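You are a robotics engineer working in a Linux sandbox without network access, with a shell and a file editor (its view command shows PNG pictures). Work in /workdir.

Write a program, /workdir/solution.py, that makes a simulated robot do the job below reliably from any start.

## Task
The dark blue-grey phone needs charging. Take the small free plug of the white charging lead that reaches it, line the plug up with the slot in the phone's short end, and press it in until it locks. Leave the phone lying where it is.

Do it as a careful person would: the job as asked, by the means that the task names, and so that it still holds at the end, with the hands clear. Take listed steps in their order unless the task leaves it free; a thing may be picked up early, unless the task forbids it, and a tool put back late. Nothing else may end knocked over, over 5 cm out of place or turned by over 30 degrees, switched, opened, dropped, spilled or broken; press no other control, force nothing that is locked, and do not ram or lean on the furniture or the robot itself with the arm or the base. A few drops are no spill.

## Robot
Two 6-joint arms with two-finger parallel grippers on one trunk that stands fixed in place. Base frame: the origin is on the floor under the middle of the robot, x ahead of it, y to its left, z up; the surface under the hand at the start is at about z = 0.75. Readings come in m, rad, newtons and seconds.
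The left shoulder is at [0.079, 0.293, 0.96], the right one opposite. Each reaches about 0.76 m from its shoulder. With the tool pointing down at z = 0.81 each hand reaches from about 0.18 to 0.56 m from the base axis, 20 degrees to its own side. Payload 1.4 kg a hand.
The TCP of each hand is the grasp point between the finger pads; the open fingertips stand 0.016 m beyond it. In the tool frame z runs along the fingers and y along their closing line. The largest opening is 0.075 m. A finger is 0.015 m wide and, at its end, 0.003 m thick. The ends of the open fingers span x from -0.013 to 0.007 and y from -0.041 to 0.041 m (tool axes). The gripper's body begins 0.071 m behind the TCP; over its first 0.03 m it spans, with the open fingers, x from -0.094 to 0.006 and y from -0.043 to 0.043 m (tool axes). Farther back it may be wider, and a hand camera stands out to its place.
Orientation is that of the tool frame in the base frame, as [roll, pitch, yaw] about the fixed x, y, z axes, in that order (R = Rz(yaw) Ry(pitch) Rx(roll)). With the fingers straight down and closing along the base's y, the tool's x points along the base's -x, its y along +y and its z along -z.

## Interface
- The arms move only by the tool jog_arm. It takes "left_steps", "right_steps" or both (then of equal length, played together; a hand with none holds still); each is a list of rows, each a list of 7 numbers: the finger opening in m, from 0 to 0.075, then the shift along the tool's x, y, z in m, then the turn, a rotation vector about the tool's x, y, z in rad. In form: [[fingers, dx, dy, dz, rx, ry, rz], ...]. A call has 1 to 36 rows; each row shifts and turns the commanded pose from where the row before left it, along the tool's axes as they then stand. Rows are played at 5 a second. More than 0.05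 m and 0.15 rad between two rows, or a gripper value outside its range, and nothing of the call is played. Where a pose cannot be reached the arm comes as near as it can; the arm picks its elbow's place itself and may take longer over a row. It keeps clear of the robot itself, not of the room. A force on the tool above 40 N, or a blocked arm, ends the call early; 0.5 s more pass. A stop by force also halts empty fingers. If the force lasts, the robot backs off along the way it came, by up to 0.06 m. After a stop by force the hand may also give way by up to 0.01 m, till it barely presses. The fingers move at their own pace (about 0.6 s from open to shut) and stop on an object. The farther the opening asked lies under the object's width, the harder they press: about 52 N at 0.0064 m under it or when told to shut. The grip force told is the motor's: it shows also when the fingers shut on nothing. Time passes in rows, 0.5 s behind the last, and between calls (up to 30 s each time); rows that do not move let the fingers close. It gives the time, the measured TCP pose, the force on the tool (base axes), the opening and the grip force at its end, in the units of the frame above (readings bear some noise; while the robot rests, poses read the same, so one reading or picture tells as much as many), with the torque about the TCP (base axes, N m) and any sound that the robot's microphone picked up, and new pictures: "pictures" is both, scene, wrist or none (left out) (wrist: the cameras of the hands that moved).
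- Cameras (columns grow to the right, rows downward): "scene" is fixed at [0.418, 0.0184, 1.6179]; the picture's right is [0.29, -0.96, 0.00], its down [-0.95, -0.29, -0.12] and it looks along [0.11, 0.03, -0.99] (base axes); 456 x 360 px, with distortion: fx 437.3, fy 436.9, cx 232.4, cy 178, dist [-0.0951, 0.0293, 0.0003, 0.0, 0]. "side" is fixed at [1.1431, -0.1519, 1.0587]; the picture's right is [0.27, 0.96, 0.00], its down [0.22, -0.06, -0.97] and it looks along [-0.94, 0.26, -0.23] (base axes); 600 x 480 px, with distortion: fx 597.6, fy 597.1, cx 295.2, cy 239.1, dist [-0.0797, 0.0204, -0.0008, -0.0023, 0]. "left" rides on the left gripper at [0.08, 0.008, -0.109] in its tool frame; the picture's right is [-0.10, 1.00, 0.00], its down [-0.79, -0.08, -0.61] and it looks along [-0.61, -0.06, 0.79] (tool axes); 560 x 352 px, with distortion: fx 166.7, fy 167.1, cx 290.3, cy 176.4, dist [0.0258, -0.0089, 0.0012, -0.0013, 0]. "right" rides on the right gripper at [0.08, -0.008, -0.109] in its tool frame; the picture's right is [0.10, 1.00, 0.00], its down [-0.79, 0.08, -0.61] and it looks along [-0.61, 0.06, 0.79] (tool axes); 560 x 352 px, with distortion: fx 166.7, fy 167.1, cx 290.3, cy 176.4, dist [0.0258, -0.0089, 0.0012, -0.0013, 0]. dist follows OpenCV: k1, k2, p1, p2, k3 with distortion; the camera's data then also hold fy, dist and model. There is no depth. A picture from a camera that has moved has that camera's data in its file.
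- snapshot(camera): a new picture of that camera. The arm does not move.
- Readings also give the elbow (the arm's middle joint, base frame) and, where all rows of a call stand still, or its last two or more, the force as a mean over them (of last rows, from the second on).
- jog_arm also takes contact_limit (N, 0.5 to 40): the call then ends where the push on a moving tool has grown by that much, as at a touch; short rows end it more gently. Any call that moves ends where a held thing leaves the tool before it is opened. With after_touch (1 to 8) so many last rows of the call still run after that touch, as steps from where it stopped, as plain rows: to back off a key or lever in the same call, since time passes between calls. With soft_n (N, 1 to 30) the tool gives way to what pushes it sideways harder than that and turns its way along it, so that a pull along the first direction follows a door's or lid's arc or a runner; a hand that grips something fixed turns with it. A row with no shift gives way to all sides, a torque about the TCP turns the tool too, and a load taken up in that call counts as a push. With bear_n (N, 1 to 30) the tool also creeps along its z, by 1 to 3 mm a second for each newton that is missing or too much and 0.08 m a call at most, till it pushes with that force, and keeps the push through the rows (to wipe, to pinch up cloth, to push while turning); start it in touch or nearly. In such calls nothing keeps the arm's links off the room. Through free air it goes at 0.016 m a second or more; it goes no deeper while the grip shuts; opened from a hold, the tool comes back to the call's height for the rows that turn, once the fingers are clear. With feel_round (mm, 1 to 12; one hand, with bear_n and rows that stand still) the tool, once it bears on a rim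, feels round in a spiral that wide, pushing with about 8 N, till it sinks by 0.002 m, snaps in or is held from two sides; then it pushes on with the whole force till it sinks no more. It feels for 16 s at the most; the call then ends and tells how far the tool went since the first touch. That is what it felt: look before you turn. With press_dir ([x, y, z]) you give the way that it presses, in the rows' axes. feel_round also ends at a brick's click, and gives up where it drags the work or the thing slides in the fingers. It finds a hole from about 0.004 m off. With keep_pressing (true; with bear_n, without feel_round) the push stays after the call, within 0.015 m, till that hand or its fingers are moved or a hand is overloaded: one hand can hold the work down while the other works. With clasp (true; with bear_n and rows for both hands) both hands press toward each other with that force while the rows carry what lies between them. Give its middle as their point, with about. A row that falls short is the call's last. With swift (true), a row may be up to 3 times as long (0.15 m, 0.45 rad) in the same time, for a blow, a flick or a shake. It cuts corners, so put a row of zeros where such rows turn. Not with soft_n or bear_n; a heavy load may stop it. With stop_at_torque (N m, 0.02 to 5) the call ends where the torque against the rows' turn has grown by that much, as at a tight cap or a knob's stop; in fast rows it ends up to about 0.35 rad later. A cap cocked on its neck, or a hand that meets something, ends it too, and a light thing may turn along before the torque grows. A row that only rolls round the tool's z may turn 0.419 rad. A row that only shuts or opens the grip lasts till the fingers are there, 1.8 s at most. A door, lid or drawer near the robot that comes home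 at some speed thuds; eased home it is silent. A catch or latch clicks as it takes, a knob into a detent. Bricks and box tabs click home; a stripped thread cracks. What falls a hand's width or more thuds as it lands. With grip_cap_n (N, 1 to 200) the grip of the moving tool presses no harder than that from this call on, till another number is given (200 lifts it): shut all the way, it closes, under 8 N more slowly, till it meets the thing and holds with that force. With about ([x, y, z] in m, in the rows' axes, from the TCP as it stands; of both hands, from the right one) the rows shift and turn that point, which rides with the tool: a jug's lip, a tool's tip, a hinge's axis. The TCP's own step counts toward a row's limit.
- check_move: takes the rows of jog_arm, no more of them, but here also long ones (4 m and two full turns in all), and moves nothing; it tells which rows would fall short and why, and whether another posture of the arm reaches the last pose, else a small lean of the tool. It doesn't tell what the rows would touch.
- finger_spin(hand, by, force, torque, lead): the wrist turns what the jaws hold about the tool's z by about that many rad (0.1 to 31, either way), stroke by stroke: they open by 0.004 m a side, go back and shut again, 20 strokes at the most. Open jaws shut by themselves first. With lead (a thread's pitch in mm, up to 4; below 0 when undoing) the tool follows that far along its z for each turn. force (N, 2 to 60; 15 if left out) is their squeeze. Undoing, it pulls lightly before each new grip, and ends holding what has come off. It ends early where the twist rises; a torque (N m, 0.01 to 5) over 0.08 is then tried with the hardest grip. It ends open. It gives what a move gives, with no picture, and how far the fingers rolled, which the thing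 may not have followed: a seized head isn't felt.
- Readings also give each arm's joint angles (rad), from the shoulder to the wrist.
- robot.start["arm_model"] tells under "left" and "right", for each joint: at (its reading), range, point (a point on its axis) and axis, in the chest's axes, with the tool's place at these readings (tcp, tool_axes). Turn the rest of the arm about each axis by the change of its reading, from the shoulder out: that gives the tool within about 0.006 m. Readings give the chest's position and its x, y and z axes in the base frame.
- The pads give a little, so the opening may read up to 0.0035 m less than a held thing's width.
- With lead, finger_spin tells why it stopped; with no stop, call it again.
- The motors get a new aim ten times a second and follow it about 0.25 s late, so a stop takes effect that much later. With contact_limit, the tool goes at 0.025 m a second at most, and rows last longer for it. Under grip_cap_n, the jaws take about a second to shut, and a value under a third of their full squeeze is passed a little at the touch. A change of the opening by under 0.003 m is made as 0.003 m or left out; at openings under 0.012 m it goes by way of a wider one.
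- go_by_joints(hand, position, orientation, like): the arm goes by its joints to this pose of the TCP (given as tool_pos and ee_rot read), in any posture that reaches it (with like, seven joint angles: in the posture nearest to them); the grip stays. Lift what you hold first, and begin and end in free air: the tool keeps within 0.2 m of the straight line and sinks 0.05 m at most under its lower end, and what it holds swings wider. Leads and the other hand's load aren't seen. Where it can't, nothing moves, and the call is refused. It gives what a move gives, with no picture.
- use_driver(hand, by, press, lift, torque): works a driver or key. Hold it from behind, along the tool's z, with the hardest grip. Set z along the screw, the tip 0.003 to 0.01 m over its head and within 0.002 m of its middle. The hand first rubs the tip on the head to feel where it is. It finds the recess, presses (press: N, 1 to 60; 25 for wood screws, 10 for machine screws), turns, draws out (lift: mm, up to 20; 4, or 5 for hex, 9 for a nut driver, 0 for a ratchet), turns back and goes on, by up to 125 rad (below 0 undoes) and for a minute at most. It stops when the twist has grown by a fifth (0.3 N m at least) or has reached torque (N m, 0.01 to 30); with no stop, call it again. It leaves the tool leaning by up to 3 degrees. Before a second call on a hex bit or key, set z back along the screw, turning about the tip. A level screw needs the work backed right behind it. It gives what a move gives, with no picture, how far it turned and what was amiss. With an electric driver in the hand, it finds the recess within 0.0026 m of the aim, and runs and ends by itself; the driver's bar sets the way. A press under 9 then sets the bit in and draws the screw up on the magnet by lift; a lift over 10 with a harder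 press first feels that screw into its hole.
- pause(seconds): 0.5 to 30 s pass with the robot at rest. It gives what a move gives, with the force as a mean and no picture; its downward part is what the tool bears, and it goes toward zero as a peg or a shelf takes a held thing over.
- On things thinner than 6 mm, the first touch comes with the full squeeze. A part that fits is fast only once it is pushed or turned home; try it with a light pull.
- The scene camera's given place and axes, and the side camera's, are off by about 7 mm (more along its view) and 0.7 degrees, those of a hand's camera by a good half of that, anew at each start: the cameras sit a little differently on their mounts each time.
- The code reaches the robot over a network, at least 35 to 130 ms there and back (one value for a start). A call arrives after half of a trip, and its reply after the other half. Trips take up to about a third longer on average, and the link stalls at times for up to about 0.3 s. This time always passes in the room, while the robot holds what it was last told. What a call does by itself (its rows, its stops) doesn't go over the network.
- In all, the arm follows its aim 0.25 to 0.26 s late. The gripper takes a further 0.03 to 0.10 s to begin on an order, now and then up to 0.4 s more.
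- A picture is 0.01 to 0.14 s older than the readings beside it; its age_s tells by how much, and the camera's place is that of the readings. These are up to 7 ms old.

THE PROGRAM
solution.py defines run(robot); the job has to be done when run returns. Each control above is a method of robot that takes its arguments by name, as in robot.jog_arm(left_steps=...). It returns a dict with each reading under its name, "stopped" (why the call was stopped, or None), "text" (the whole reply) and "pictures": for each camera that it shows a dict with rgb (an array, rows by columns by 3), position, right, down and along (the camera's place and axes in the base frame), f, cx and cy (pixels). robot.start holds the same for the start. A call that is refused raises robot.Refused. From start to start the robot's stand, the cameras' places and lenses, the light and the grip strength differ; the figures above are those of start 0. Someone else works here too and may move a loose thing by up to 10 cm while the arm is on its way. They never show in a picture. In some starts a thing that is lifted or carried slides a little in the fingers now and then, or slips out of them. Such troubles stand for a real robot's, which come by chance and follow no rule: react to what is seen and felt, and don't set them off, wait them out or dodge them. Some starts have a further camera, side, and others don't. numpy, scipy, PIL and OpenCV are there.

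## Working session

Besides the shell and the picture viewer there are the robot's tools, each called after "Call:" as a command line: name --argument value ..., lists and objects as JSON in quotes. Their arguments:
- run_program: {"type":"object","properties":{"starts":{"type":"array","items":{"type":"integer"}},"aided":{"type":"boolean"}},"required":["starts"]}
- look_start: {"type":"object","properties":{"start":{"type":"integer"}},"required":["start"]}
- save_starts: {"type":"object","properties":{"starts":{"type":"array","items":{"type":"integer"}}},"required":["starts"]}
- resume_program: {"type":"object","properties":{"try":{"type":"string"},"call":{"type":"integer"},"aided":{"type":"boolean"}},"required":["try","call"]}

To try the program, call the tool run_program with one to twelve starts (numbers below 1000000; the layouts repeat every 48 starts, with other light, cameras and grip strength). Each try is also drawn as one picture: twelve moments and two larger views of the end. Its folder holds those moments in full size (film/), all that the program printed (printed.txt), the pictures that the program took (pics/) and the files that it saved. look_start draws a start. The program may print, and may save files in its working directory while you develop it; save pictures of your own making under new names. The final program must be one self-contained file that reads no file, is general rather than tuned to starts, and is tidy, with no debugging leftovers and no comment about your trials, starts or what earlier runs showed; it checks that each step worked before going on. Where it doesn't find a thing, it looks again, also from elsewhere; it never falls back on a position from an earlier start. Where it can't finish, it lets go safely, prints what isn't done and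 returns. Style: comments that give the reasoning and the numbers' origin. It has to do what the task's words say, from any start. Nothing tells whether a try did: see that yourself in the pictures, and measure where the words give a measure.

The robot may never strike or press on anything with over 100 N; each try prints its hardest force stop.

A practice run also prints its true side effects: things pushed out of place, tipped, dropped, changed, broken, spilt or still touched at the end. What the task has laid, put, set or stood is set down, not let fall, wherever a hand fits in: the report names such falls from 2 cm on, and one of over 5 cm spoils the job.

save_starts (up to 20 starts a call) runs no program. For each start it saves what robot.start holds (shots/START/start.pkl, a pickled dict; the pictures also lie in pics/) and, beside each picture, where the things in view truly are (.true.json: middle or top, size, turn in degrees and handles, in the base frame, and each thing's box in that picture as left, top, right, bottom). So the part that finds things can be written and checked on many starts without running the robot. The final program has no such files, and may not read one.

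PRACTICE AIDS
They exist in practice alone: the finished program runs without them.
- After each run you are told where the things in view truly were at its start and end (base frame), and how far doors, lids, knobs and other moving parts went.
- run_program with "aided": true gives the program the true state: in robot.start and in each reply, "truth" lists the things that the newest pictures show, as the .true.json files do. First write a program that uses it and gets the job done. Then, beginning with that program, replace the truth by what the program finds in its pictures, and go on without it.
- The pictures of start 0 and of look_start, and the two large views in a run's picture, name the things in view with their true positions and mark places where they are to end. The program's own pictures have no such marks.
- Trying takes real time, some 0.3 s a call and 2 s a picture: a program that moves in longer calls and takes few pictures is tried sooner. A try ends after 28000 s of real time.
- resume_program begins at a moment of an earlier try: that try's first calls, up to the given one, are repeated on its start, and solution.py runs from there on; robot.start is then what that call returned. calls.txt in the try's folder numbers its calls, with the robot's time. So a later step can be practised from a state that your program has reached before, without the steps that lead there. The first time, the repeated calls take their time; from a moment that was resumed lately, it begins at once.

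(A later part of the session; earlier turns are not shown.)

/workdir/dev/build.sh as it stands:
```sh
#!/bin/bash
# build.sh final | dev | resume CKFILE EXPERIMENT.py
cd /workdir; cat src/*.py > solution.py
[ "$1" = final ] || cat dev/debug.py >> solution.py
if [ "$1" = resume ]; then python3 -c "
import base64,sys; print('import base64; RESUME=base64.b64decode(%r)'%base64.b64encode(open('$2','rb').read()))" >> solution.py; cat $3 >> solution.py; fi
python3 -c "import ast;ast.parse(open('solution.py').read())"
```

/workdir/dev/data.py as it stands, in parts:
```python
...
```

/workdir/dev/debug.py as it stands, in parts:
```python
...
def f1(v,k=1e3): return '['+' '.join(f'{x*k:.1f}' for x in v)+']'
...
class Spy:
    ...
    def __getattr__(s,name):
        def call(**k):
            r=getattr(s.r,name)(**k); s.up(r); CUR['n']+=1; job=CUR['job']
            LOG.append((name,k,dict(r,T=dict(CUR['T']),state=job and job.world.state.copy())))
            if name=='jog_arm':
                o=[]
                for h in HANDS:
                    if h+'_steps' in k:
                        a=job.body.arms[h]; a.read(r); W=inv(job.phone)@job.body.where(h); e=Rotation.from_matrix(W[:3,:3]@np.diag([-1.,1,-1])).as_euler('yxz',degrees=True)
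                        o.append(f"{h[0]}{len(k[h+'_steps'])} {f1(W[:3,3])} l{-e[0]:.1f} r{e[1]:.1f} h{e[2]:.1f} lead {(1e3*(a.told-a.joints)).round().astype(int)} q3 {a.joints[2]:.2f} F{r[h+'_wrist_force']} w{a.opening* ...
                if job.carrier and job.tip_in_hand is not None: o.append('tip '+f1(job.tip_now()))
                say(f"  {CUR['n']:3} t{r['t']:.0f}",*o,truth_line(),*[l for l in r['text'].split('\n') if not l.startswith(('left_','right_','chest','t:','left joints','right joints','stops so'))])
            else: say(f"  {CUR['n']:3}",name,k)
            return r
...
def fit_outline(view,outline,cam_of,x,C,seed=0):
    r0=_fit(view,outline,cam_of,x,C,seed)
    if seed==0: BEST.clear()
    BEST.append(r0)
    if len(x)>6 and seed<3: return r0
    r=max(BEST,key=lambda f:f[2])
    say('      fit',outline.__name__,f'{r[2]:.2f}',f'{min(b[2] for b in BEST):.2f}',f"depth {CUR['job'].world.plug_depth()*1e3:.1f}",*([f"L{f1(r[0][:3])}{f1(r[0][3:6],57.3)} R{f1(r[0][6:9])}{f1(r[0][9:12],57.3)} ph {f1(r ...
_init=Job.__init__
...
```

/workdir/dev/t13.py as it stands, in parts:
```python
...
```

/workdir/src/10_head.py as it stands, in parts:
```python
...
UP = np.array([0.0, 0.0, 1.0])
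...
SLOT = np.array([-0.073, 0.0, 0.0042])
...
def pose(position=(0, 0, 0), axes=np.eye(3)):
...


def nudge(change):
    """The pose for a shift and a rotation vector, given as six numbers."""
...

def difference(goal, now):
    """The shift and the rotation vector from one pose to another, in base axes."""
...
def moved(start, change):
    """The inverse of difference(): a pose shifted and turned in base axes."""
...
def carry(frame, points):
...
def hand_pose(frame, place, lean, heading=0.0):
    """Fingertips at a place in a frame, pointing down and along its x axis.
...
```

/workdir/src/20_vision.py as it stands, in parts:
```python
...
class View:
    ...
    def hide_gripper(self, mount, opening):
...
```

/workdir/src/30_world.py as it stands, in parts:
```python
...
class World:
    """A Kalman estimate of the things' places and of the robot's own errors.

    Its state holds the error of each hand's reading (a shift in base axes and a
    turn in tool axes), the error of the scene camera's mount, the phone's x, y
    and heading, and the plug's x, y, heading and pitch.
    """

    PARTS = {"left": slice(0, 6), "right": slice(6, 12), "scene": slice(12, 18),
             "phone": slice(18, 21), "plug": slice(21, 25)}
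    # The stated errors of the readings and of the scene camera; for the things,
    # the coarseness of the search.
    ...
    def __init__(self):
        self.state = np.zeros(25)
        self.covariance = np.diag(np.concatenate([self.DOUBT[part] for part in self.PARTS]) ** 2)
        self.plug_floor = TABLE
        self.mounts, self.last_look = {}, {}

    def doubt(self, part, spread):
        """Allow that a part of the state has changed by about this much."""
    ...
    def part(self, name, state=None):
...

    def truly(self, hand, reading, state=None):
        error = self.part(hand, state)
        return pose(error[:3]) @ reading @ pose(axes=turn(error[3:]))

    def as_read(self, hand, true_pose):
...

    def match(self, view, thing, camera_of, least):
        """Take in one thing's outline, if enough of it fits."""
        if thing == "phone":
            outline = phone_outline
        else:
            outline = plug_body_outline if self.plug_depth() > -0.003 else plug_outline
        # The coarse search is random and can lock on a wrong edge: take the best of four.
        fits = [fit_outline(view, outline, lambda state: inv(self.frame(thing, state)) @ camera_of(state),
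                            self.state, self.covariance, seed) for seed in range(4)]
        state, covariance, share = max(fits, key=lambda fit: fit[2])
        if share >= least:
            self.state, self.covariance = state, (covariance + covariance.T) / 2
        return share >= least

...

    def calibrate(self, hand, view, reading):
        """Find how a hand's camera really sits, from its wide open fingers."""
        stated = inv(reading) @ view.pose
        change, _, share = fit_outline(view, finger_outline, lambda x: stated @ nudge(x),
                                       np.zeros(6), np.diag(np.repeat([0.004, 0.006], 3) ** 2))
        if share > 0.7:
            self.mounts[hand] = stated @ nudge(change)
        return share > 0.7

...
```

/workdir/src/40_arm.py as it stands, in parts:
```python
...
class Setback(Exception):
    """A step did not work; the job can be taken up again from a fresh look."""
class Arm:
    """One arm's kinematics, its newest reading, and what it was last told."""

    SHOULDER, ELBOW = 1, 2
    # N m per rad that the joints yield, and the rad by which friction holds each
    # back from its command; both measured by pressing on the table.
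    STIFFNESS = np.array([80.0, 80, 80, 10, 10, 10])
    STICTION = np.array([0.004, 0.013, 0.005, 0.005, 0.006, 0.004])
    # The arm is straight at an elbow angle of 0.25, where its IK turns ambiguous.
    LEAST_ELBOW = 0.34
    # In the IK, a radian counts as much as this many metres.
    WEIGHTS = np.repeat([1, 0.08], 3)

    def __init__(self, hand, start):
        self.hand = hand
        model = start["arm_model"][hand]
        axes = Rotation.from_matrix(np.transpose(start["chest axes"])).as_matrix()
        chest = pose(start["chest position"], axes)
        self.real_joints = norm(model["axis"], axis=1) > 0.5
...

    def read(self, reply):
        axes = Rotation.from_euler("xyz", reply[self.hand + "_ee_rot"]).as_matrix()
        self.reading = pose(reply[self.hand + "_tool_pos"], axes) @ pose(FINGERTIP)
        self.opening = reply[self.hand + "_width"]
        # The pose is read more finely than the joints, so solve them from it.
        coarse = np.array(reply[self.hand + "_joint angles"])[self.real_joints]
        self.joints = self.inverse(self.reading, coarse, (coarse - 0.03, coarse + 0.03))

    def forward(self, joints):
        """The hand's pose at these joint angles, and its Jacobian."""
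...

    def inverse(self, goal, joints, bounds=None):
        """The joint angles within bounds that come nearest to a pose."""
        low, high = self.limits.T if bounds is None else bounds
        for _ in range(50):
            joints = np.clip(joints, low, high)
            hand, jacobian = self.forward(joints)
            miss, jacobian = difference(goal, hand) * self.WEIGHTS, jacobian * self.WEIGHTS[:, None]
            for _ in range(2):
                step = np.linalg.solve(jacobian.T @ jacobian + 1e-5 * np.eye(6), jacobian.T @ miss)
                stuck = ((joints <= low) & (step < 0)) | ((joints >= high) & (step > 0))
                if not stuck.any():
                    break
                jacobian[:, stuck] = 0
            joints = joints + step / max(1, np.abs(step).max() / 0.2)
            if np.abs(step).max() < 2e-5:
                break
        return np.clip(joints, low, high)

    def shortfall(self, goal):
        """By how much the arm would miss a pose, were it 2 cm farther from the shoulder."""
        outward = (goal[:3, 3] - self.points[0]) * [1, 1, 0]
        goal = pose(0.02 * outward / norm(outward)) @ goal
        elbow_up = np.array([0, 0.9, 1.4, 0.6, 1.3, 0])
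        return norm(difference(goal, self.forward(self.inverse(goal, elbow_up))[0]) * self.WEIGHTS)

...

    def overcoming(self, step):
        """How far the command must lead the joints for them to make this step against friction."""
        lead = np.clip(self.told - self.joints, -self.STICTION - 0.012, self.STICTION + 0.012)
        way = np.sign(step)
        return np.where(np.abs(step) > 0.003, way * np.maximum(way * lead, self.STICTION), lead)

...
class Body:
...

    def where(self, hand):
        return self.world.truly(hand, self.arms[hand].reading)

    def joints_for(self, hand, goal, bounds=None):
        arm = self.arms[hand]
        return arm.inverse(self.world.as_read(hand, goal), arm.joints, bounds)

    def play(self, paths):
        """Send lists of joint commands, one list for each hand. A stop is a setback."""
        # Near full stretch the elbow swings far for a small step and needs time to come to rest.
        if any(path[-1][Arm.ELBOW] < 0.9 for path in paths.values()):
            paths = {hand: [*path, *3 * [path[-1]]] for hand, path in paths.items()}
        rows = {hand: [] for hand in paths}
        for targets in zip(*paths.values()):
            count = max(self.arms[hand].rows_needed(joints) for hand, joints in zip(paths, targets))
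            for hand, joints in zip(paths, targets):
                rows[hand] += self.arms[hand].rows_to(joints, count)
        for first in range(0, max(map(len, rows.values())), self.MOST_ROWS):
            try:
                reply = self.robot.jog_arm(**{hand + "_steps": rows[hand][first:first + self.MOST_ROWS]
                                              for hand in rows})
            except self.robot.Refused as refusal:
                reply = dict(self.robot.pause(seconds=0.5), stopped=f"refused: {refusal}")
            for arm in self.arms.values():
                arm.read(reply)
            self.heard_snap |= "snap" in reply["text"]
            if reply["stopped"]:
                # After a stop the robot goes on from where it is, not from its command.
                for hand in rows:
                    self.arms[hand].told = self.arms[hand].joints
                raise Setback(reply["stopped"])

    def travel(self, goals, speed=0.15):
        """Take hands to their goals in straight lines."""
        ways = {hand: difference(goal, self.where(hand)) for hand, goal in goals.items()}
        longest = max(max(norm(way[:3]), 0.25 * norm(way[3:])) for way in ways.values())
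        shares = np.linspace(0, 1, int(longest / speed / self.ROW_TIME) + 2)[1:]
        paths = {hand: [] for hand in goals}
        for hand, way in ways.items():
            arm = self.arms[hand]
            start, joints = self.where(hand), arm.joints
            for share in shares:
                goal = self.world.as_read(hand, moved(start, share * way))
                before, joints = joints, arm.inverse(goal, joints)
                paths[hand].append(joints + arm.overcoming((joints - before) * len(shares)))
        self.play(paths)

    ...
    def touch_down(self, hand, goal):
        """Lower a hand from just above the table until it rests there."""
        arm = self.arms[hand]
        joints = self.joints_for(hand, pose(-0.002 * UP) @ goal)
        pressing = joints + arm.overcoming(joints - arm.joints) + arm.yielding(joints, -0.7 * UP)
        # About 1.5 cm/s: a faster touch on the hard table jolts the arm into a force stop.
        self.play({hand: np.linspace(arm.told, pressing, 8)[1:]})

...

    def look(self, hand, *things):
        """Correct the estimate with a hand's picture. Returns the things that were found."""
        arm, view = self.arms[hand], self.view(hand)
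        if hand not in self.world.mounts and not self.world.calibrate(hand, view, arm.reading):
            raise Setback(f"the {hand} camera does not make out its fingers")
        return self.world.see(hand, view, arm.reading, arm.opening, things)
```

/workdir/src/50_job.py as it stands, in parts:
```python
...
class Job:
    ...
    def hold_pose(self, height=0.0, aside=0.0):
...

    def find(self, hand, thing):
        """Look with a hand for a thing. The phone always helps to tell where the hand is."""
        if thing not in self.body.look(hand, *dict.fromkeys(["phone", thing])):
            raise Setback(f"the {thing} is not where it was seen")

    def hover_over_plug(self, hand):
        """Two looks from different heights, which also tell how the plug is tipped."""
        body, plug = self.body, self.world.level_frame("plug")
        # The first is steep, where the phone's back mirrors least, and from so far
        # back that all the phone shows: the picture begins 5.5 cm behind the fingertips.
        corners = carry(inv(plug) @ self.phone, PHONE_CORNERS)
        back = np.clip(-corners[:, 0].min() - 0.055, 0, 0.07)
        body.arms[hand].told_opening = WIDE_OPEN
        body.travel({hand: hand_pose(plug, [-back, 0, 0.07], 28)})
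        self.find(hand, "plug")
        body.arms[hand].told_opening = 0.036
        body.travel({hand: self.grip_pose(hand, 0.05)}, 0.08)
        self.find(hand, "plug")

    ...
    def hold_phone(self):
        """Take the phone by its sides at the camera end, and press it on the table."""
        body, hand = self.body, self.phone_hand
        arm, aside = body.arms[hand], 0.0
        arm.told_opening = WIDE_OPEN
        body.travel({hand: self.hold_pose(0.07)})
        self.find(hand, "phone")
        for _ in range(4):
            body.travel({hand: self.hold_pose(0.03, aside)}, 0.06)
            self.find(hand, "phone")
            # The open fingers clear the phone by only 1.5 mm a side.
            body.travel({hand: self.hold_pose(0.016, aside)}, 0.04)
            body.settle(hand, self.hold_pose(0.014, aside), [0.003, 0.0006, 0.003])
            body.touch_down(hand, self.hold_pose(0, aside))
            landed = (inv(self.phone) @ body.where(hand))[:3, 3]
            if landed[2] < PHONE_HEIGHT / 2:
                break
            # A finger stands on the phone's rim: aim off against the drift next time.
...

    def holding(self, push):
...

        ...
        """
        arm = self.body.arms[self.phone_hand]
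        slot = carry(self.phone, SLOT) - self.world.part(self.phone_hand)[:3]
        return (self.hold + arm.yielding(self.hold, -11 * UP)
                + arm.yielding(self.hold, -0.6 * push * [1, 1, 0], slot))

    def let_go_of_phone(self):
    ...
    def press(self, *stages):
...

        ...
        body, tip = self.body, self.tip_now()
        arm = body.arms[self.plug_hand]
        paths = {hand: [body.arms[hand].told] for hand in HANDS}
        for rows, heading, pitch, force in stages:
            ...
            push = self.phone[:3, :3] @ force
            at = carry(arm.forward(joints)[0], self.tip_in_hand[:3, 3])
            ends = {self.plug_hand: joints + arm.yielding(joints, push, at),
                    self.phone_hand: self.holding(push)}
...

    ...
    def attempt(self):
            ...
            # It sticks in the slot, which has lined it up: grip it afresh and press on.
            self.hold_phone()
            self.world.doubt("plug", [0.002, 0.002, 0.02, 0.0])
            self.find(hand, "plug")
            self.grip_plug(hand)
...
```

```bash
cd /workdir
python3 dev/sum.py 031_start[0138] -p | cut -c1-1500; head -16 runs/031_start6/trace.txt | cut -c1-200 | tail -9;  python3 dev/t13.py 031 '[6]' right
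```

```text
031_start0 ('67', '120') HO SNAP Plugged in. | low | stops
      50(-0.8 -4.9 -0.8 y-10 p-2) 51(0.2 -5.1 0.4 y-11 p2) 52(0.2 -2.1 0.1 y-11 p1) 53(1.2 0.1 0.1 y-10 p1) 54(0.2 0.1 0.4 y-10 p2) 55(0.5 -0.3 -0.5 y-1 p-1) 56(1.5 -0.3 -0.5 y-1 p-1) 57(6.5 0.0 -0.2 y0 p0)SNAP 58(6.5 -0.3 -0.5 y-1 p-1)
031_start1 ('55', '82')  SNAP Plugged in. | low | stops
      37(-0.8 -10.9 -1.2 y-10 p0) 38(-0.8 -10.9 1.2 y-10 p5) 39(-0.8 -9.9 1.0 y-10 p4) 40(-1.7 -5.6 1.0 y-9 p4) 41(-0.7 -0.6 1.0 y-9 p4) 42(0.5 -1.0 1.4 y0 p2) 43(0.5 0.6 0.4 y0 p2) 44(2.5 -0.7 0.4 y1 p2) 45(6.5 -0.7 0.1 y1 p1)SNAP 46(6.5 -1.0 0.1 y0 p1)
031_start3 ('50', '77')  SNAP Plugged in. | low | stops
      32(-1.0 -8.9 -0.9 y-12 p1) 33(-1.1 -8.8 1.5 y-12 p6) 34(-1.0 -6.8 1.2 y-12 p5) 35(-1.0 -4.8 1.2 y-12 p5) 36(-0.8 1.1 1.0 y-12 p4) 37(0.5 -0.0 0.4 y-2 p2) 38(0.5 -1.3 0.4 y-1 p2) 39(2.5 -0.3 0.4 y-1 p2) 40(6.5 -1.3 0.1 y-1 p1)SNAP 41(6.5 -0.3 0.1 y-1 p1)
031_start8 ('108', '168')  SNAP Setback: the plug has not locked / Setback: the plug has not locked / Plugged in. | low | stops
      34(-0.8 -8.9 -1.8 y-10 p-2) 35(-0.8 -8.9 0.7 y-10 p3) 36(-0.8 -4.9 0.1 y-10 p1) 37(0.2 -0.9 0.4 y-10 p2) 38(0.2 0.1 0.4 y-10 p2) 39(0.5 0.4 -0.2 y-2 p0) 40(0.5 -0.3 -0.2 y-1 p0) 41(0.5 -0.3 -0.2 y-1 p0) 42(1.5 0.4 0.5 y-2 p-1) 43(2.5 -0.3 0.2 y-1 p-2) 70(3.5 -1.0 0.5 y0 p-1) 71(3.5 -1.3 -0.1 y-1 p-3) 72(2.5 -1.3 -0.1 y-1 p-3) 98(6.5 0.4 0.5 y0 p-1)SNAP 99(6.5 0.4 -0.4 y0 p-4)
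      fit phone_outline 0.96 0.96 depth -inf L[-0.0 -0.0 -0.0][-0.0 -0.0 -0.0] R[-0.0 -0.0 -0.0][-0.0 -0.0 -0.0] ph [525.5 -39.6] 90.4 plug [-0.0 -0.0][-0.0 -0.0]
      fit plug_outline 0.97 0.95 depth -inf L[-0.0 -0.0 -0.0][-0.0 -0.0 -0.0] R[-0.0 -0.0 -0.0][-0.0 -0.0 -0.0] ph [525.3 -39.7] 90.4 plug [583.8 27.3][-1.7 1.8]
hover_over_plug right
    3 t7 r16 [59.9 -8.1 41.9] l24.7 r-2.7 h-91.8 lead [  3 -39   4 -25   5   7] q3 0.35 F[7.9 4.1 -2.2] w74.9 T tip [140.0 -76.5 -1.2] y-90 p0 ph [530.0 -37.0 754.0] 0 90
    4 snapshot {'camera': 'right'}
      fit finger_outline 1.00 1.00 depth -inf [4.0 0.6 4.7 -1.4 2.0 4.5]
      fit phone_outline 0.98 0.98 depth -inf L[0.0 0.0 0.0][0.0 0.0 0.0] R[8.5 14.0 42.2][-4.0 -9.0 1.8] ph [517.2 -52.1] 90.4 plug [575.5 14.7][-1.8 1.8]
      fit plug_outline 0.96 0.96 depth -inf L[-0.0 -0.0 -0.0][-0.0 -0.0 -0.0] R[6.9 14.5 43.2][-4.5 -9.4 1.5] ph [517.3 -51.3] 90.8 plug [574.3 16.3][-0.6 -0.7]
    5 t10 r7 [69.8 -60.3 62.7] l44.7 r1.1 h-91.3 lead [ -3   3 -10   1   8  -3] q3 0.82 F[-8.9 -5.8 0.2] w36.0 T tip [140.0 -76.5 -1.2] y-90 p0 ph [530.0 -37.0 754.0] 0 90
6 r   4 0.97  3 q  0.64  1.34  0.35  1.12  1.87  0.61 ++-+++ shift  20.9  28.6  43.0 turn   4.4  -9.3   0.2 F [7.9, 4.1, -2.2]
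6 r   6 0.83 59 q  0.62  1.18  0.82  0.65  1.97  0.54 --+-+- shift  -9.3   8.5   7.8 turn   1.5  -4.5   0.9 F [-8.9, -5.8, 0.2]
6 r  11 0.94  3 q  0.64  1.12  0.71  0.93  1.86  0.60 ++-+++ shift  -3.7  11.0   3.8 turn   0.5  -4.6  -0.1 F [-5.3, -3.3, 1.5]
6 r  13 0.97 36 q  0.62  1.22  0.67  0.68  1.97  0.54 -+--+- shift  -7.2   9.7   7.5 turn   0.7  -3.8   0.5 F [-0.5, 0.3, 0.5]
6 r  31 0.95 36 q  0.12  0.87  1.42  0.59  0.91 -1.18 --+--- shift -12.3 -17.5 -11.2 turn  18.7  -5.9  -5.6 F [-4.4, 0.5, 1.0]
```

```bash
cd /workdir; grep -E "^ +(3[3-9]|4[0-3]|6[5-9]|7[0-2]|9[6-9]) t" runs/031_start8/trace.txt | sed -E 's/lead \[[^]]*\] //g; s/q3 [0-9.]* //g; s/ 754.0//; s/ 90$//' | cut -c1-250; echo;  grep -E "^ +(3[6-9]|4[0-1]) t" runs/031_start3/trace.txt | sed -E 's/lead \[[^]]*\] //g; s/q3 [0-9.]* //g; s/ 754.0//; s/ 90$//' | cut -c1-250
```

```text
   33 t50 r1 [-91.2 -3.2 4.5] l42.3 r-0.5 h-10.5 F[3.2 -2.3 6.9] w10.5 tip [-0.2 -6.6 0.7] T tip [-0.8 -9.1 -1.8] y-11 p-2 ph [480.0 13.0] 0
   34 t51 l5 [53.1 3.6 0.2] l43.9 r-0.4 h179.7 F[0.3 3.5 10.8] w71.3 r5 [-89.9 -3.4 4.9] l42.4 r-0.5 h-9.8 F[-2.0 -7.3 2.2] w10.5 tip [1.2 -6.5 1.2] T tip [-0.8 -8.9 -1.8] y-10 p-2 ph [480.0 13.0] 0
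   35 t53 l9 [53.2 3.6 0.1] l43.9 r-0.4 h179.7 F[0.4 3.7 10.3] w71.3 r9 [-89.0 -3.7 4.2] l47.4 r0.0 h-9.9 F[-4.2 -7.5 1.6] w10.5 tip [2.0 -6.8 2.1] T tip [-0.8 -8.9 0.7] y-10 p3 ph [480.0 13.0] 0
   36 t55 l3 [55.0 2.6 -0.4] l43.6 r-0.3 h179.9 F[-0.4 1.5 11.5] w71.3 r3 [-89.0 -0.1 5.1] l45.8 r1.0 h-9.9 F[-0.1 -4.5 0.3] w10.5 tip [2.1 -3.2 2.4] T tip [-0.8 -4.9 0.1] y-10 p1 ph [480.0 13.0] 0
   37 t56 l3 [56.1 1.5 -0.3] l43.5 r-0.2 h-179.9 F[0.6 2.4 10.7] w71.3 r3 [-88.7 5.1 4.9] l45.7 r1.9 h-9.8 F[0.1 -5.4 0.6] w10.5 tip [2.4 1.9 2.1] T tip [0.2 -0.9 0.4] y-10 p2 ph [480.0 13.0] 0
   38 t57 l3 [56.9 1.2 -0.4] l43.5 r-0.2 h-179.7 F[-5.0 3.6 11.6] w71.3 r3 [-88.4 6.3 4.8] l46.0 r1.2 h-9.7 F[8.9 -4.5 -0.7] w10.5 tip [2.6 3.2 2.2] T tip [0.2 0.1 0.4] y-10 p2 ph [480.0 13.0] 0
   39 t59 l7 [54.5 2.9 0.1] l43.7 r-0.3 h179.7 F[-3.5 3.7 9.5] w71.3 r7 [-87.7 4.0 8.1] l44.9 r0.2 h-0.8 F[-2.5 -6.6 1.1] w10.5 tip [3.7 3.8 5.1] T tip [0.5 0.4 -0.2] y-2 p0 ph [480.0 13.0] 0
   40 t60 l3 [53.0 4.0 0.2] l44.0 r-0.4 h179.4 F[-5.0 5.5 11.1] w71.3 r3 [-86.6 2.9 8.8] l44.9 r0.0 h-0.3 F[3.6 -9.0 -2.0] w10.5 tip [4.7 2.8 5.9] T tip [0.5 -0.3 -0.2] y-1 p0 ph [479.0 13.0] 0
   41 t63 l12 [51.5 4.4 1.1] l44.3 r-0.3 h179.2 F[1.0 11.2 11.4] w71.3 r12 [-83.5 4.0 9.7] l45.4 r0.1 h0.1 F[-3.2 -19.3 0.5] w10.5 tip [7.8 4.1 6.9] T tip [0.5 -0.3 -0.2] y-1 p0 ph [479.0 14.0] 0
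   42 t67 l15 [52.8 3.9 0.8] l44.2 r-0.4 h179.2 F[-0.3 13.2 12.0] w71.3 r15 [-81.3 3.9 9.4] l44.2 r-0.3 h-0.7 F[-5.3 -19.6 -0.9] w10.5 tip [10.0 3.7 6.2] T tip [1.5 0.4 0.5] y-2 p-1 ph [480.0 15.0] 0
   43 t69 l8 [58.5 2.9 -1.2] l43.4 r-0.4 h179.8 F[0.7 0.5 11.5] w71.3 r8 [-86.3 1.8 8.4] l43.0 r-0.2 h-0.7 F[-1.1 0.0 0.6] w10.5 tip [5.0 1.6 4.8] T tip [2.5 -0.3 0.2] y-1 p-2 ph [480.0 15.0] 0
   65 t100 l6 [57.5 1.5 -0.1] l43.3 r-0.3 h-179.7 F[2.5 -2.0 11.7] w71.0 T tip [1.5 0.1 -0.5] y-3 p-1 ph [479.0 15.0] 0
   67 t102 r5 [-88.2 0.7 10.7] l46.3 r0.1 h-3.1 F[-2.9 0.0 2.8] w35.6 T tip [1.5 0.1 -0.5] y-3 p-1 ph [479.0 15.0] 0
   68 t103 r7 [-89.5 1.3 0.0] l46.3 r0.3 h-3.5 F[0.9 -0.2 4.8] w35.6 T tip [1.5 0.1 -0.5] y-3 p-1 ph [479.0 15.0] 0
   69 t105 r4 [-89.5 1.1 0.0] l46.3 r0.4 h-3.8 F[-3.3 -1.1 4.3] w10.8 T tip [1.5 -0.6 -0.2] y-2 p0 ph [479.0 15.0] 0
   70 t108 l12 [51.9 2.6 1.6] l44.3 r-0.3 h179.8 F[0.2 12.1 11.1] w71.0 r12 [-82.4 2.1 3.0] l46.7 r0.2 h0.5 F[-4.7 -19.5 -1.1] w10.8 tip [10.1 2.2 3.0] T tip [3.5 -1.0 0.5] y0 p-1 ph [479.0 15.0] 0
   71 t112 l15 [54.0 2.3 1.8] l44.2 r-0.3 h179.9 F[0.3 11.4 11.0] w71.0 r15 [-80.0 2.5 3.5] l44.7 r-0.2 h-0.3 F[-5.1 -20.0 -0.9] w10.8 tip [12.7 2.4 2.9] T tip [3.5 -1.3 -0.1] y-1 p-3 ph [479.0 17.0] 0
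   72 t114 l8 [58.8 2.1 -0.3] l43.3 r-0.4 h-179.8 F[-4.1 1.5 11.4] w71.0 r8 [-84.6 0.6 1.9] l43.4 r0.1 h-0.6 F[-2.5 -1.1 -1.0] w10.8 tip [8.2 0.4 0.9] T tip [2.5 -1.3 -0.1] y-1 p-3 ph [479.0 18.0] 0
   96 t148 r7 [-87.4 2.1 -0.2] l47.2 r0.3 h-2.1 F[0.7 -1.0 5.3] w35.6 T tip [2.5 -1.1 -0.5] y-2 p-1 ph [478.0 18.0] 1
   97 t149 r4 [-87.2 1.3 -0.2] l47.3 r0.1 h-2.1 F[-0.4 -1.4 4.2] w10.8 T tip [2.5 -0.1 -0.2] y-2 p0 ph [478.0 18.0] 1
   98 t152 l12 [52.9 2.7 1.4] l44.9 r-0.2 h179.1 F[1.2 11.4 12.4] w71.6 r12 [-76.3 3.1 3.4] l47.6 r-0.2 h1.0 F[-6.0 -19.5 -1.2] w10.8 tip [15.2 3.4 4.0] T tip [6.5 0.4 0.5] y0 p-1 ph [478.0 20.0 755.0] 1 90 heard: snap
   99 t155 l8 [58.8 1.9 -0.7] l43.9 r-0.3 h179.7 F[-1.5 1.0 11.5] w71.6 r8 [-81.1 1.8 1.3] l44.0 r0.1 h-0.1 F[-0.1 -0.6 0.2] w10.8 tip [10.8 1.8 0.7] T tip [6.5 0.4 -0.4] y0 p-4 ph [478.0 20.0] 1

   36 t51 l3 [56.7 1.7 -0.4] l43.9 r-0.3 h-179.3 F[-5.7 2.5 10.5] w71.0 r3 [-94.1 8.5 2.9] l45.5 r1.4 h-9.7 F[3.0 -4.7 0.1] w10.7 tip [-1.9 5.1 2.5] T tip [-0.8 1.1 1.0] y-12 p4 ph [481.0 14.0 755.0] 1
   37 t53 l7 [54.5 3.0 -0.1] l44.1 r-0.4 h-179.7 F[-3.4 3.7 10.7] w71.0 r7 [-93.4 4.6 4.1] l44.5 r-0.5 h-0.1 F[-5.4 -5.7 2.3] w10.7 tip [-0.9 4.6 3.4] T tip [0.5 -0.0 0.4] y-2 p2 ph [480.0 14.0 755.0] 1
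   38 t55 l3 [53.1 4.2 0.2] l44.3 r-0.5 h-180.0 F[-5.1 5.9 10.6] w71.0 r3 [-91.9 4.3 4.6] l44.6 r-0.6 h0.0 F[-8.1 -11.5 1.4] w10.7 tip [0.6 4.4 4.0] T tip [0.5 -1.3 0.4] y-1 p2 ph [480.0 14.0 755.0] 0
   39 t58 l12 [52.6 4.9 0.9] l44.5 r-0.5 h179.7 F[1.8 12.4 9.7] w71.0 r12 [-85.7 6.0 5.9] l45.0 r-0.1 h0.4 F[-3.7 -18.1 -1.0] w10.7 tip [6.7 6.2 5.4] T tip [2.5 -0.3 0.4] y-1 p2 ph [480.0 15.0] 0
   40 t62 l15 [54.0 4.8 0.8] l44.3 r-0.5 h179.7 F[-1.9 12.2 11.5] w71.0 r15 [-79.9 5.7 5.9] l44.2 r-1.4 h0.5 F[-8.2 -17.4 -0.5] w10.7 tip [12.6 6.0 5.1] T tip [6.5 -1.3 0.1] y-1 p1 ph [480.0 17.0] 0 90 heard: snap
   41 t64 l8 [59.5 3.4 -1.0] l43.5 r-0.6 h-179.8 F[0.5 0.5 11.3] w71.0 r8 [-85.8 3.3 4.1] l43.1 r-0.7 h-0.6 F[-2.1 -1.5 0.0] w10.7 tip [6.8 3.1 2.9] T tip [6.5 -0.3 0.1] y-1 p1 ph [480.0 17.0] 0
```

```bash
cd /workdir; cp -r src dev/src_031; python3 - <<'E'
import re
def sub(path,a,b,n=1):
    s=open(path).read(); assert s.count(a)>=1,(path,a); assert n==0 or s.count(a)==n,(path,a,s.count(a)); open(path,'w').write(s.replace(a,b))
W='src/30_world.py'; A='src/40_arm.py'; J='src/50_job.py'
s=open(W).read()
i=s.index('    Its state holds'); j=s.index('        self.covariance = np.diag')
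s=s[:i]+'''    Its state holds the error of each arm's reading (an offset at each joint and
    a shift), the error of the scene camera's mount, the phone's x, y and
    heading, and the plug's x, y, heading and pitch.
    """

    PARTS = {"left": slice(0, 9), "right": slice(9, 18), "scene": slice(18, 24),
             "phone": slice(24, 27), "plug": slice(27, 31)}
    # For the arms, the stated 2 to 6 degrees lie mostly in the wrist; for the scene
    # camera, its stated errors; for the things, the coarseness of the search.
    ARM_DOUBT = np.array([0.012, 0.012, 0.015, 0.04, 0.04, 0.06, 0.007, 0.007, 0.007])
    DOUBT = {"left": ARM_DOUBT, "right": ARM_DOUBT, "scene": np.repeat([0.007, 0.012], 3),
             "phone": np.array([0.003, 0.003, 0.04]), "plug": np.array([0.002, 0.002, 0.12, 0.04])}

    def __init__(self):
        self.state = np.zeros(31)
'''+s[j:]
i=s.index('    def truly('); j=s.index('    def match(')
s=s[:i]+'''    def truly(self, arm, state=None):
        """Where an arm's hand is, by its newest reading."""
        error = self.part(arm.hand, state)
        return pose(error[6:]) @ arm.forward(arm.joints + error[:6])[0]

'''+s[j:]
i=s.index('    def calibrate(')
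s=s[:i]+'''    def calibrate(self, arm, view):
        """Find how a hand's camera really sits, from its wide open fingers."""
        stated = inv(arm.reading) @ view.pose
        change, _, share = fit_outline(view, finger_outline, lambda x: stated @ nudge(x),
                                       np.zeros(6), np.diag(np.repeat([0.004, 0.006], 3) ** 2))
        if share > 0.7:
            self.mounts[arm.hand] = stated @ nudge(change)
        return share > 0.7

    def see(self, arm, view, thing):
        """Take in a hand's picture. Returns whether the thing is where it was expected."""
        # Play in the gears changes the reading's error by some 2 mm with any move,
        # and by more as the posture changes.
        step = difference(arm.reading, self.last_look.get(arm.hand, arm.reading))
        way = norm(step[:3]) + 0.1 * norm(step[3:])
        self.doubt(arm.hand, min(0.15 + 1.5 * way, 0.45) * self.ARM_DOUBT)
        self.last_look[arm.hand] = arm.reading
        mount = self.mounts[arm.hand]
        view.hide_gripper(mount, arm.opening)

        def camera_of(state):
            return self.truly(arm, state) @ mount

        # The phone's long outline tells best where the hand is, so it always comes first.
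        found = self.match(view, "phone", camera_of, 0.6)
        return found if thing == "phone" else self.match(view, thing, camera_of, 0.6)

'''
open(W,'w').write(s)

sub(A,'''    # The arm is straight at an elbow angle of 0.25, where its IK turns ambiguous.
    LEAST_ELBOW = 0.34
''','''    # The arm is straight at an elbow angle of 0.25. Below the first of these angles the
    # joints' friction reads as 40 N; below the second the arm is slow to come to rest.
    LEAST_ELBOW, EASY_ELBOW = 0.47, 0.9
    ELBOW_UP = np.array([0, 0.9, 1.4, 0.6, 1.3, 0])
''')
sub(A,'''    def inverse(self, goal, joints, bounds=None):
        """The joint angles within bounds that come nearest to a pose."""''','''    def inverse(self, goal, joints, bounds=None, offsets=0.0):
        """The joint readings within bounds that come nearest to a pose, given their offsets."""''')
sub(A,"            hand, jacobian = self.forward(joints)\n            miss","            hand, jacobian = self.forward(joints + offsets)\n            miss")
s=open(A).read(); i=s.index('    def shortfall('); j=s.index('    def overcoming(')
s=s[:i]+'''    def farther(self, goal, by):
        outward = (goal[:3, 3] - self.points[0]) * [1, 1, 0]
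        return pose(by * outward / norm(outward)) @ goal

    def shortfall(self, goal):
        """By how much the arm would miss a pose, were it 15 mm farther from the shoulder."""
        goal = self.farther(goal, 0.015)
        reached = self.forward(self.inverse(goal, self.ELBOW_UP))[0]
        return norm(difference(goal, reached) * self.WEIGHTS)

    def eased(self, goal):
        """A pose drawn in towards the shoulder until the elbow is well bent."""
        for _ in range(16):
            if self.inverse(goal, self.ELBOW_UP)[self.ELBOW] < self.EASY_ELBOW:
                goal = self.farther(goal, -0.005)
        return goal

'''+s[j:]
i=s.index('    def where('); j=s.index('    def play(')
s=s[:i]+'''    def where(self, hand):
        return self.world.truly(self.arms[hand])

    def joints_for(self, hand, goal, bounds=None, near=None):
        arm, error = self.arms[hand], self.world.part(hand)
        near = arm.joints if near is None else near
        return arm.inverse(pose(-error[6:]) @ goal, near, bounds, error[:6])

    def yielding(self, hand, joints, force, at=None):
        """How far the command must lead the joints to press with a force at a point.

        Commanding a pose beyond the obstacle would bend the soft wrist; leading
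        each joint by its own share leaves the hand's direction as it is.
        """
        error = self.world.part(hand)
        fingertips, jacobian = self.arms[hand].forward(joints + error[:6])
        lever = np.zeros(3) if at is None else at - error[6:] - fingertips[:3, 3]
        return jacobian.T @ np.r_[force, np.cross(lever, force)] / Arm.STIFFNESS

'''+s[j:]
i=s.index('    def look(')
s=s[:i]+'''    def look(self, hand, thing):
        """Correct the estimate with a hand's picture of a thing."""
        arm = self.arms[hand]
        for _ in range(2):
            # Hand and camera creep on for up to a second after the readings have come to rest.
            self.read(self.robot.pause(seconds=1.0))
            view = self.view(hand)
            if hand in self.world.mounts or self.world.calibrate(arm, view):
                if self.world.see(arm, view, thing):
                    return
            self.world.doubt(hand, World.ARM_DOUBT)
        raise Setback(f"the {hand} camera does not show the {thing} where it was")

'''
open(A,'w').write(s)
sub(A,'''            for arm in self.arms.values():
                arm.read(reply)
            self.heard_snap |= "snap" in reply["text"]
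''','''            self.read(reply)
''')
sub(A,'''    def play(self, paths):''','''    def read(self, reply):
        for arm in self.arms.values():
            arm.read(reply)
        self.heard_snap |= "snap" in reply["text"]

    def play(self, paths):''')
sub(A,"path[-1][Arm.ELBOW] < 0.9 ","path[-1][Arm.ELBOW] < Arm.EASY_ELBOW ")
sub(A,'''                goal = self.world.as_read(hand, moved(start, share * way))
                before, joints = joints, arm.inverse(goal, joints)
''','''                before = joints
                joints = self.joints_for(hand, moved(start, share * way), near=before)
''')
sub(A,'''        pressing = joints + arm.overcoming(joints - arm.joints) + arm.yielding(joints, -0.7 * UP)
''','''        lead = arm.overcoming(joints - arm.joints) + self.yielding(hand, joints, -0.7 * UP)
''')
sub(A,"np.linspace(arm.told, pressing, 8)","np.linspace(arm.told, joints + lead, 8)")
s=open(J).read(); i=s.index('    def find('); j=s.index('    def hover_over_plug(')
s=s[:i]+s[j:]
s=s.replace('self.find(hand,','body.look(hand,')
open(J,'w').write(s)
sub(J,"body.travel({hand: hand_pose(plug, [-back, 0, 0.07], 28)})","body.travel({hand: body.arms[hand].eased(hand_pose(plug, [-back, 0, 0.07], 28))})")
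sub(J,"body.travel({hand: self.hold_pose(0.07)})","body.travel({hand: arm.eased(self.hold_pose(0.07))})")
sub(J,'''        arm = self.body.arms[self.phone_hand]
        slot = carry(self.phone, SLOT) - self.world.part(self.phone_hand)[:3]
        return (self.hold + arm.yielding(self.hold, -11 * UP)
                + arm.yielding(self.hold, -0.6 * push * [1, 1, 0], slot))
''','''        body, hand = self.body, self.phone_hand
        answer, slot = -0.6 * push * [1, 1, 0], carry(self.phone, SLOT)
        return (self.hold + body.yielding(hand, self.hold, -11 * UP)
                + body.yielding(hand, self.hold, answer, slot))
''')
sub(J,'''        arm = body.arms[self.plug_hand]
        paths =''','''        at = carry(self.phone, SLOT + tip)
        paths =''')
sub(J,'''            at = carry(arm.forward(joints)[0], self.tip_in_hand[:3, 3])
            ends = {self.plug_hand: joints + arm.yielding(joints, push, at),''','''            ends = {self.plug_hand: joints + body.yielding(self.plug_hand, joints, push, at),''')
sub(J,'''            self.hold_phone()
            self.world.doubt("plug", [0.002, 0.002, 0.02, 0.0])
            body.look(hand, "plug")''','''            self.hold_phone()
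            self.world.doubt("plug", [0.002, 0.002, 0.02, 0.0])
            self.body.look(hand, "plug")''')
D='dev/debug.py'
sub(D,'''f"L{f1(r[0][:3])}{f1(r[0][3:6],57.3)} R{f1(r[0][6:9])}{f1(r[0][9:12],57.3)} ph {f1(r[0][18:20])} {r[0][20]*57.3:.1f} plug {f1(r[0][21:23])}{f1(r[0][23:],57.3)}"''','''' '.join(h[0].upper()+f1((e:=difference(CUR['job'].world.truly(a,r[0]),a.reading))[:3])+f1(e[3:],57.3) for h,a in CUR['job'].body.arms.items())+f" ph {f1(r[0][24:26])} {r[0][26]*57.3:.1f} plug {f1(r[0][27:29])}{f1(r[0][29:],57.3)}"''')
sub(D,'''lead {(1e3*(a.told-a.joints)).round().astype(int)} ''','''lead {(1e3*(a.told-a.joints)).round().astype(int)} d{norm(a.forward(a.told)[0][:3,3]-a.reading[:3,3])*1e3:.0f} ''')
E
cat dev/fake.py; dev/build.sh dev
```

```text
# dry run of the kinematics with a perfect robot and stored pictures (catches typos)
import pickle,numpy as np,sys
exec(open('/workdir/solution.py').read())
st=pickle.load(open('/workdir/shots/0/start.pkl','rb'))
class R:
    start=st
    class Refused(Exception): pass
b=Body(R,World()); import time
for h in HANDS:
    a=b.arms[h]; print(a.joints, difference(a.reading,a.forward(a.joints)[0]))
    for P in [(0.58,0.063),(0.53,-0.037),(0.58,0.013),(0.48,0.013),(0.53,0.013)]:
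        F=pose([*P,.75],turn(UP*np.pi/2)); t=time.time()
        print(h,P,[round(a.shortfall(g)*1e3,1) for g in (hand_pose(F,SLOT-[.019,0,0],44),hand_pose(F,[.052,0,0],44,180),hand_pose(F,[.067,-.06,0],44,-90),hand_pose(F,[-.05,.08,0],44,-75),hand_pose(F,[-.05,.08,0],48,-60))],round(time.time()-t,2))
```

```bash
cd /workdir; python3 dev/fake.py
```

```text
[0.33260785 0.30889151 1.58373066 1.24808277 1.57713032 0.33348183] [-2.96092095e-10  9.44888057e-11 -2.38036590e-10 -6.73190514e-09
 -1.40661423e-08  2.30635281e-09]
left (0.58, 0.063) [np.float64(53.9), np.float64(0.0), np.float64(0.0), np.float64(0.0), np.float64(0.0)] 0.01
left (0.53, -0.037) [np.float64(67.0), np.float64(0.0), np.float64(0.0), np.float64(0.0), np.float64(1.9)] 0.01
left (0.58, 0.013) [np.float64(64.2), np.float64(0.9), np.float64(0.0), np.float64(0.0), np.float64(0.0)] 0.01
left (0.48, 0.013) [np.float64(51.0), np.float64(0.0), np.float64(0.0), np.float64(0.0), np.float64(0.0)] 0.01
left (0.53, 0.013) [np.float64(56.1), np.float64(0.0), np.float64(0.0), np.float64(0.0), np.float64(0.0)] 0.01
[0.53399612 0.26057099 1.45114478 1.42744698 1.57641538 0.53037407] [-8.32592884e-11 -1.94961602e-10 -2.33787989e-10  1.29965738e-08
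 -4.34356882e-09  3.17272785e-09]
right (0.58, 0.063) [np.float64(2.9), np.float64(72.1), np.float64(32.1), np.float64(0.0), np.float64(0.0)] 0.01
right (0.53, -0.037) [np.float64(0.0), np.float64(42.9), np.float64(0.0), np.float64(0.0), np.float64(0.0)] 0.01
right (0.58, 0.013) [np.float64(0.5), np.float64(61.2), np.float64(19.2), np.float64(0.0), np.float64(0.0)] 0.01
right (0.48, 0.013) [np.float64(0.0), np.float64(48.1), np.float64(0.0), np.float64(0.0), np.float64(0.0)] 0.01
right (0.53, 0.013) [np.float64(0.0), np.float64(53.1), np.float64(6.0), np.float64(0.0), np.float64(0.0)] 0.01
```

Call:
run_program --starts '[7,8,6]' --aided true

```text
start 7: the program ran to its end; ended at 179 s after 110 calls; force stops 0; side effects: none; picture: runs/034_start7/film.png
truly, at the start (base frame, m): phone lead plug middle [0.64, 0.08, 0.753], turned -90.0 degrees; phone middle [0.58, 0.013, 0.754], turned 180.0 degrees; storage box lid middle [0.737, 0.366, 0.827], turned to 182.3 degrees (shut 0.0, open 182.0)
truly, at the end (base frame, m): phone lead plug middle [0.575, -0.056, 0.754], turned 1.0 degrees; phone middle [0.573, 0.028, 0.754], turned -179.0 degrees; ink pad middle [0.584, -0.448, 0.757], turned -94.0 degrees; ink pad lid middle [0.66, -0.453, 0.753], turned to 179.5 degrees (shut 0.0, open 180.0); storage box lid middle [0.737, 0.366, 0.827], turned to 182.3 degrees (shut 0.0, open 182.0)
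truly, parts that move: storage box lid turns from 0 (shut) to 182 (open) degrees: 182.3 at the start, 182.3 to 182.3 on the way, 182.3 at the end; ink pad lid turns from 0 (shut) to 180 (open) degrees: 179.5 at the start, 179.5 to 179.5 on the way, 179.5 at the end
Setback: the plug has not locked
Plugged in.

start 8: the program ran to its end; ended at 219 s after 145 calls; force stops 0; side effects: none; picture: runs/034_start8/film.png
truly, at the start (base frame, m): phone lead plug middle [0.54, 0.08, 0.753], turned -90.0 degrees; phone middle [0.48, 0.013, 0.754], turned 180.0 degrees; ink pad middle [0.484, -0.448, 0.757], turned -94.0 degrees; memo note middle [0.508, 0.693, 0.75], its own corners [[0.488, 0.643, 0.75], [0.558, 0.674, 0.75], [0.527, 0.743, 0.75], [0.457, 0.713, 0.75]], 100% lying open; storage box lid middle [0.637, 0.366, 0.827], turned to 182.3 degrees (shut 0.0, open 182.0); storage box middle [0.628, 0.511, 0.798], turned -87.0 degrees; gel pen middle [0.539, 0.708, 0.755], turned 113.0 degrees
truly, at the end (base frame, m): phone lead plug middle [0.477, -0.064, 0.754], turned 1.0 degrees; phone middle [0.475, 0.019, 0.754], turned -178.0 degrees; ink pad middle [0.484, -0.448, 0.757], turned -94.0 degrees; storage box lid middle [0.637, 0.366, 0.827], turned to 182.3 degrees (shut 0.0, open 182.0); ink pad lid middle [0.56, -0.453, 0.753], turned to 179.5 degrees (shut 0.0, open 180.0); storage box middle [0.628, 0.511, 0.798], turned -87.0 degrees; rubber stamp middle [0.7, -0.43, 0.789], turned -82.0 degrees
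truly, parts that move: storage box lid turns from 0 (shut) to 182 (open) degrees: 182.3 at the start, 182.3 to 182.3 on the way, 182.3 at the end; ink pad lid turns from 0 (shut) to 180 (open) degrees: 179.5 at the start, 179.5 to 179.5 on the way, 179.5 at the end
Setback: the plug has not locked
Setback: the plug has not locked
Plugged in.

start 6: the program ran to its end; ended at 98 s after 64 calls; force stops 0; side effects: none; picture: runs/034_start6/film.png
truly, at the start (base frame, m): phone lead plug middle [0.59, 0.03, 0.753], turned -90.0 degrees; phone middle [0.53, -0.037, 0.754], turned 180.0 degrees; ink pad middle [0.534, -0.498, 0.757], turned -94.0 degrees
truly, at the end (base frame, m): phone lead plug middle [0.529, -0.116, 0.754], turned 0.0 degrees; phone middle [0.529, -0.033, 0.754], turned -180.0 degrees; ink pad middle [0.534, -0.498, 0.757], turned -94.0 degrees; storage box lid middle [0.687, 0.316, 0.827], turned to 182.3 degrees (shut 0.0, open 182.0); ink pad lid middle [0.61, -0.503, 0.753], turned to 179.5 degrees (shut 0.0, open 180.0); storage box middle [0.678, 0.461, 0.798], turned -87.0 degrees
truly, parts that move: storage box lid turns from 0 (shut) to 182 (open) degrees: 182.3 at the start, 182.3 to 182.3 on the way, 182.3 at the end; ink pad lid turns from 0 (shut) to 180 (open) degrees: 179.5 at the start, 179.5 to 179.5 on the way, 179.5 at the end
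Plugged in.
```

```bash
cd /workdir; cat > dev/pr.sh <<'E'
#!/bin/bash
# pr.sh RUN_start : the lines of the final pushes, shortened
awk '/^press_home/{f=1} /^(let_go|survey)/{f=0} f' /workdir/runs/$1/trace.txt | grep -E "^ +[0-9]+ t" | sed -E 's/lead \[[^]]*\] //g; s/q3 [0-9.]* //g; s/ 754.0//; s/ 90$//; s/ l[0-9]+ \[[^]]*\] l[0-9.]+ r[-0-9.]+ h[-0-9.]+ (d[0-9]+) (F\[[^]]*\]) w[0-9.]+/ L \1 \2/; s/stopped in row/STOP/' | cut -c1-${2:-230}
E
chmod +x dev/pr.sh; for s in 7 8 6; do dev/pr.sh 034_start$s; echo; done; python3 dev/sum.py 034 | cut -c1-250; ls runs/034_start8/ck*press_home* runs/034_start7/ck*press_home*
```

```text
   67 t100 L d62 F[-4.5 10.5 10.5] r15 [-68.4 5.4 5.4] l45.9 r-0.2 h0.7 d122 F[-3.6 -17.7 -2.7] w10.8 tip [20.0 5.6 3.2] T tip [3.5 0.3 -0.5] y1 p-1 ph [579.0 16.0] 0
   68 t104 L d66 F[-3.5 13.3 10.4] r18 [-61.8 4.1 5.7] l44.9 r-0.5 h0.1 d125 F[-5.3 -19.6 -0.5] w10.8 tip [26.6 4.2 3.2] T tip [4.5 0.0 0.2] y0 p-2 ph [580.0 21.0] 0
   69 t107 L d67 F[-0.7 2.1 11.1] r11 [-70.2 1.7 3.3] l43.7 r-0.0 h-0.6 d9 F[1.5 -2.4 -0.1] w10.8 tip [18.3 1.6 0.5] T tip [4.5 -1.0 0.2] y0 p-2 ph [580.0 22.0] 0
  100 t161 L d62 F[-5.6 10.8 10.1] r15 [-70.6 5.0 4.1] l46.9 r0.8 h1.4 d115 F[2.0 -17.0 -0.6] w10.8 tip [22.6 5.4 3.7] T tip [6.5 -0.4 -0.2] y2 p0 ph [576.0 27.0] 0 90 heard: snap
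  101 t164 L d67 F[3.9 -0.1 11.3] r11 [-77.9 3.4 2.3] l43.4 r0.7 h-0.7 d8 F[-4.9 -2.8 -0.8] w10.8 tip [15.5 3.1 0.8] T tip [6.5 -0.7 -0.1] y1 p-3 ph [575.0 27.0] 0

   46 t70 L d47 F[1.6 11.2 10.9] r12 [-86.2 3.5 4.5] l45.3 r-0.1 h0.7 d109 F[2.9 -19.4 -1.3] w10.8 tip [3.5 3.7 4.3] T tip [-0.5 -1.3 0.1] y-1 p1 ph [478.0 13.0] 0
   47 t73 L d48 F[1.5 12.4 11.9] r15 [-84.7 3.1 4.7] l44.3 r-0.9 h0.0 d111 F[-5.2 -18.5 0.5] w10.8 tip [5.1 3.1 4.3] T tip [-0.5 -1.6 -0.2] y-2 p0 ph [478.0 15.0] 0
   48 t75 L d59 F[2.8 0.8 8.8] r8 [-90.5 0.3 2.8] l43.3 r-0.7 h-0.5 d7 F[-0.8 -1.1 0.2] w10.8 tip [-0.6 0.2 2.1] T tip [-0.5 -0.3 -0.2] y-1 p0 ph [479.0 15.0] 0
   99 t148 L d45 F[-1.1 12.8 11.4] r12 [-82.6 4.4 4.9] l43.9 r0.2 h0.3 d109 F[1.5 -18.5 -0.1] w10.8 tip [10.0 4.5 4.5] T tip [2.5 -1.0 0.2] y0 p-2 ph [477.0 16.0] 0
  100 t152 L d46 F[-1.1 14.0 12.1] r15 [-80.4 4.3 4.8] l42.9 r-0.4 h-0.3 d113 F[-4.6 -19.4 -0.2] w10.8 tip [12.2 4.2 4.1] T tip [3.5 -1.3 -0.1] y-1 p-3 ph [477.0 17.0] 0
  101 t154 L d58 F[-2.0 0.7 9.7] r8 [-85.2 1.4 3.2] l41.8 r-0.2 h-0.8 d6 F[-6.9 -1.8 0.3] w10.8 tip [7.5 1.1 2.1] T tip [2.5 -1.0 -0.1] y0 p-3 ph [477.0 18.0] 0
  135 t203 L d45 F[-0.3 12.8 11.1] r12 [-76.6 2.9 3.2] l47.1 r0.1 h1.2 d102 F[-3.1 -19.8 -3.1] w10.8 tip [16.3 3.3 2.9] T tip [6.5 -0.3 0.5] y1 p-1 ph [476.0 19.0 755.0] 1 90 heard: snap
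  136 t205 L d59 F[-1.6 -0.1 11.2] r8 [-80.7 1.3 1.1] l44.7 r0.1 h-0.3 d5 F[1.9 -0.3 -0.7] w10.8 tip [12.4 1.2 -0.1] T tip [6.5 -0.6 -0.1] y0 p-3 ph [476.0 19.0] 1

   53 t79 L d58 F[1.6 11.7 11.6] r12 [-83.4 4.2 3.5] l44.9 r-0.2 h0.6 d110 F[-1.0 -17.7 -1.0] w10.6 tip [8.2 4.5 4.2] T tip [1.5 -0.3 0.1] y-1 p1 ph [529.0 -35.0 755.0] 0
   54 t82 L d59 F[1.4 11.7 10.7] r15 [-76.7 3.8 3.3] l43.7 r-1.3 h0.6 d111 F[-6.1 -17.5 -1.2] w10.6 tip [15.0 4.1 3.6] T tip [6.5 -0.3 -0.2] y-1 p0 ph [529.0 -33.0] 0 90 heard: snap
   55 t85 L d69 F[-2.7 1.6 11.3] r8 [-82.4 1.8 2.2] l42.6 r-0.3 h-0.4 d6 F[1.4 -0.5 0.0] w10.6 tip [9.4 1.7 2.1] T tip [6.5 -0.3 -0.2] y-1 p0 ph [529.0 -33.0] 0

034_start6 ('64', '98')  SNAP Plugged in. | low | stops
034_start7 ('110', '179') HO SNAP Setback: the plug has not locked / Plugged in. | low ph0.76 | stops
034_start8 ('145', '219')  SNAP Setback: the plug has not locked / Setback: the plug has not locked / Plugged in. | low | stops
runs/034_start7/ck_066_press_home.pkl
runs/034_start7/ck_099_press_home.pkl
runs/034_start8/ck_045_press_home.pkl
runs/034_start8/ck_098_press_home.pkl
runs/034_start8/ck_134_press_home.pkl
```

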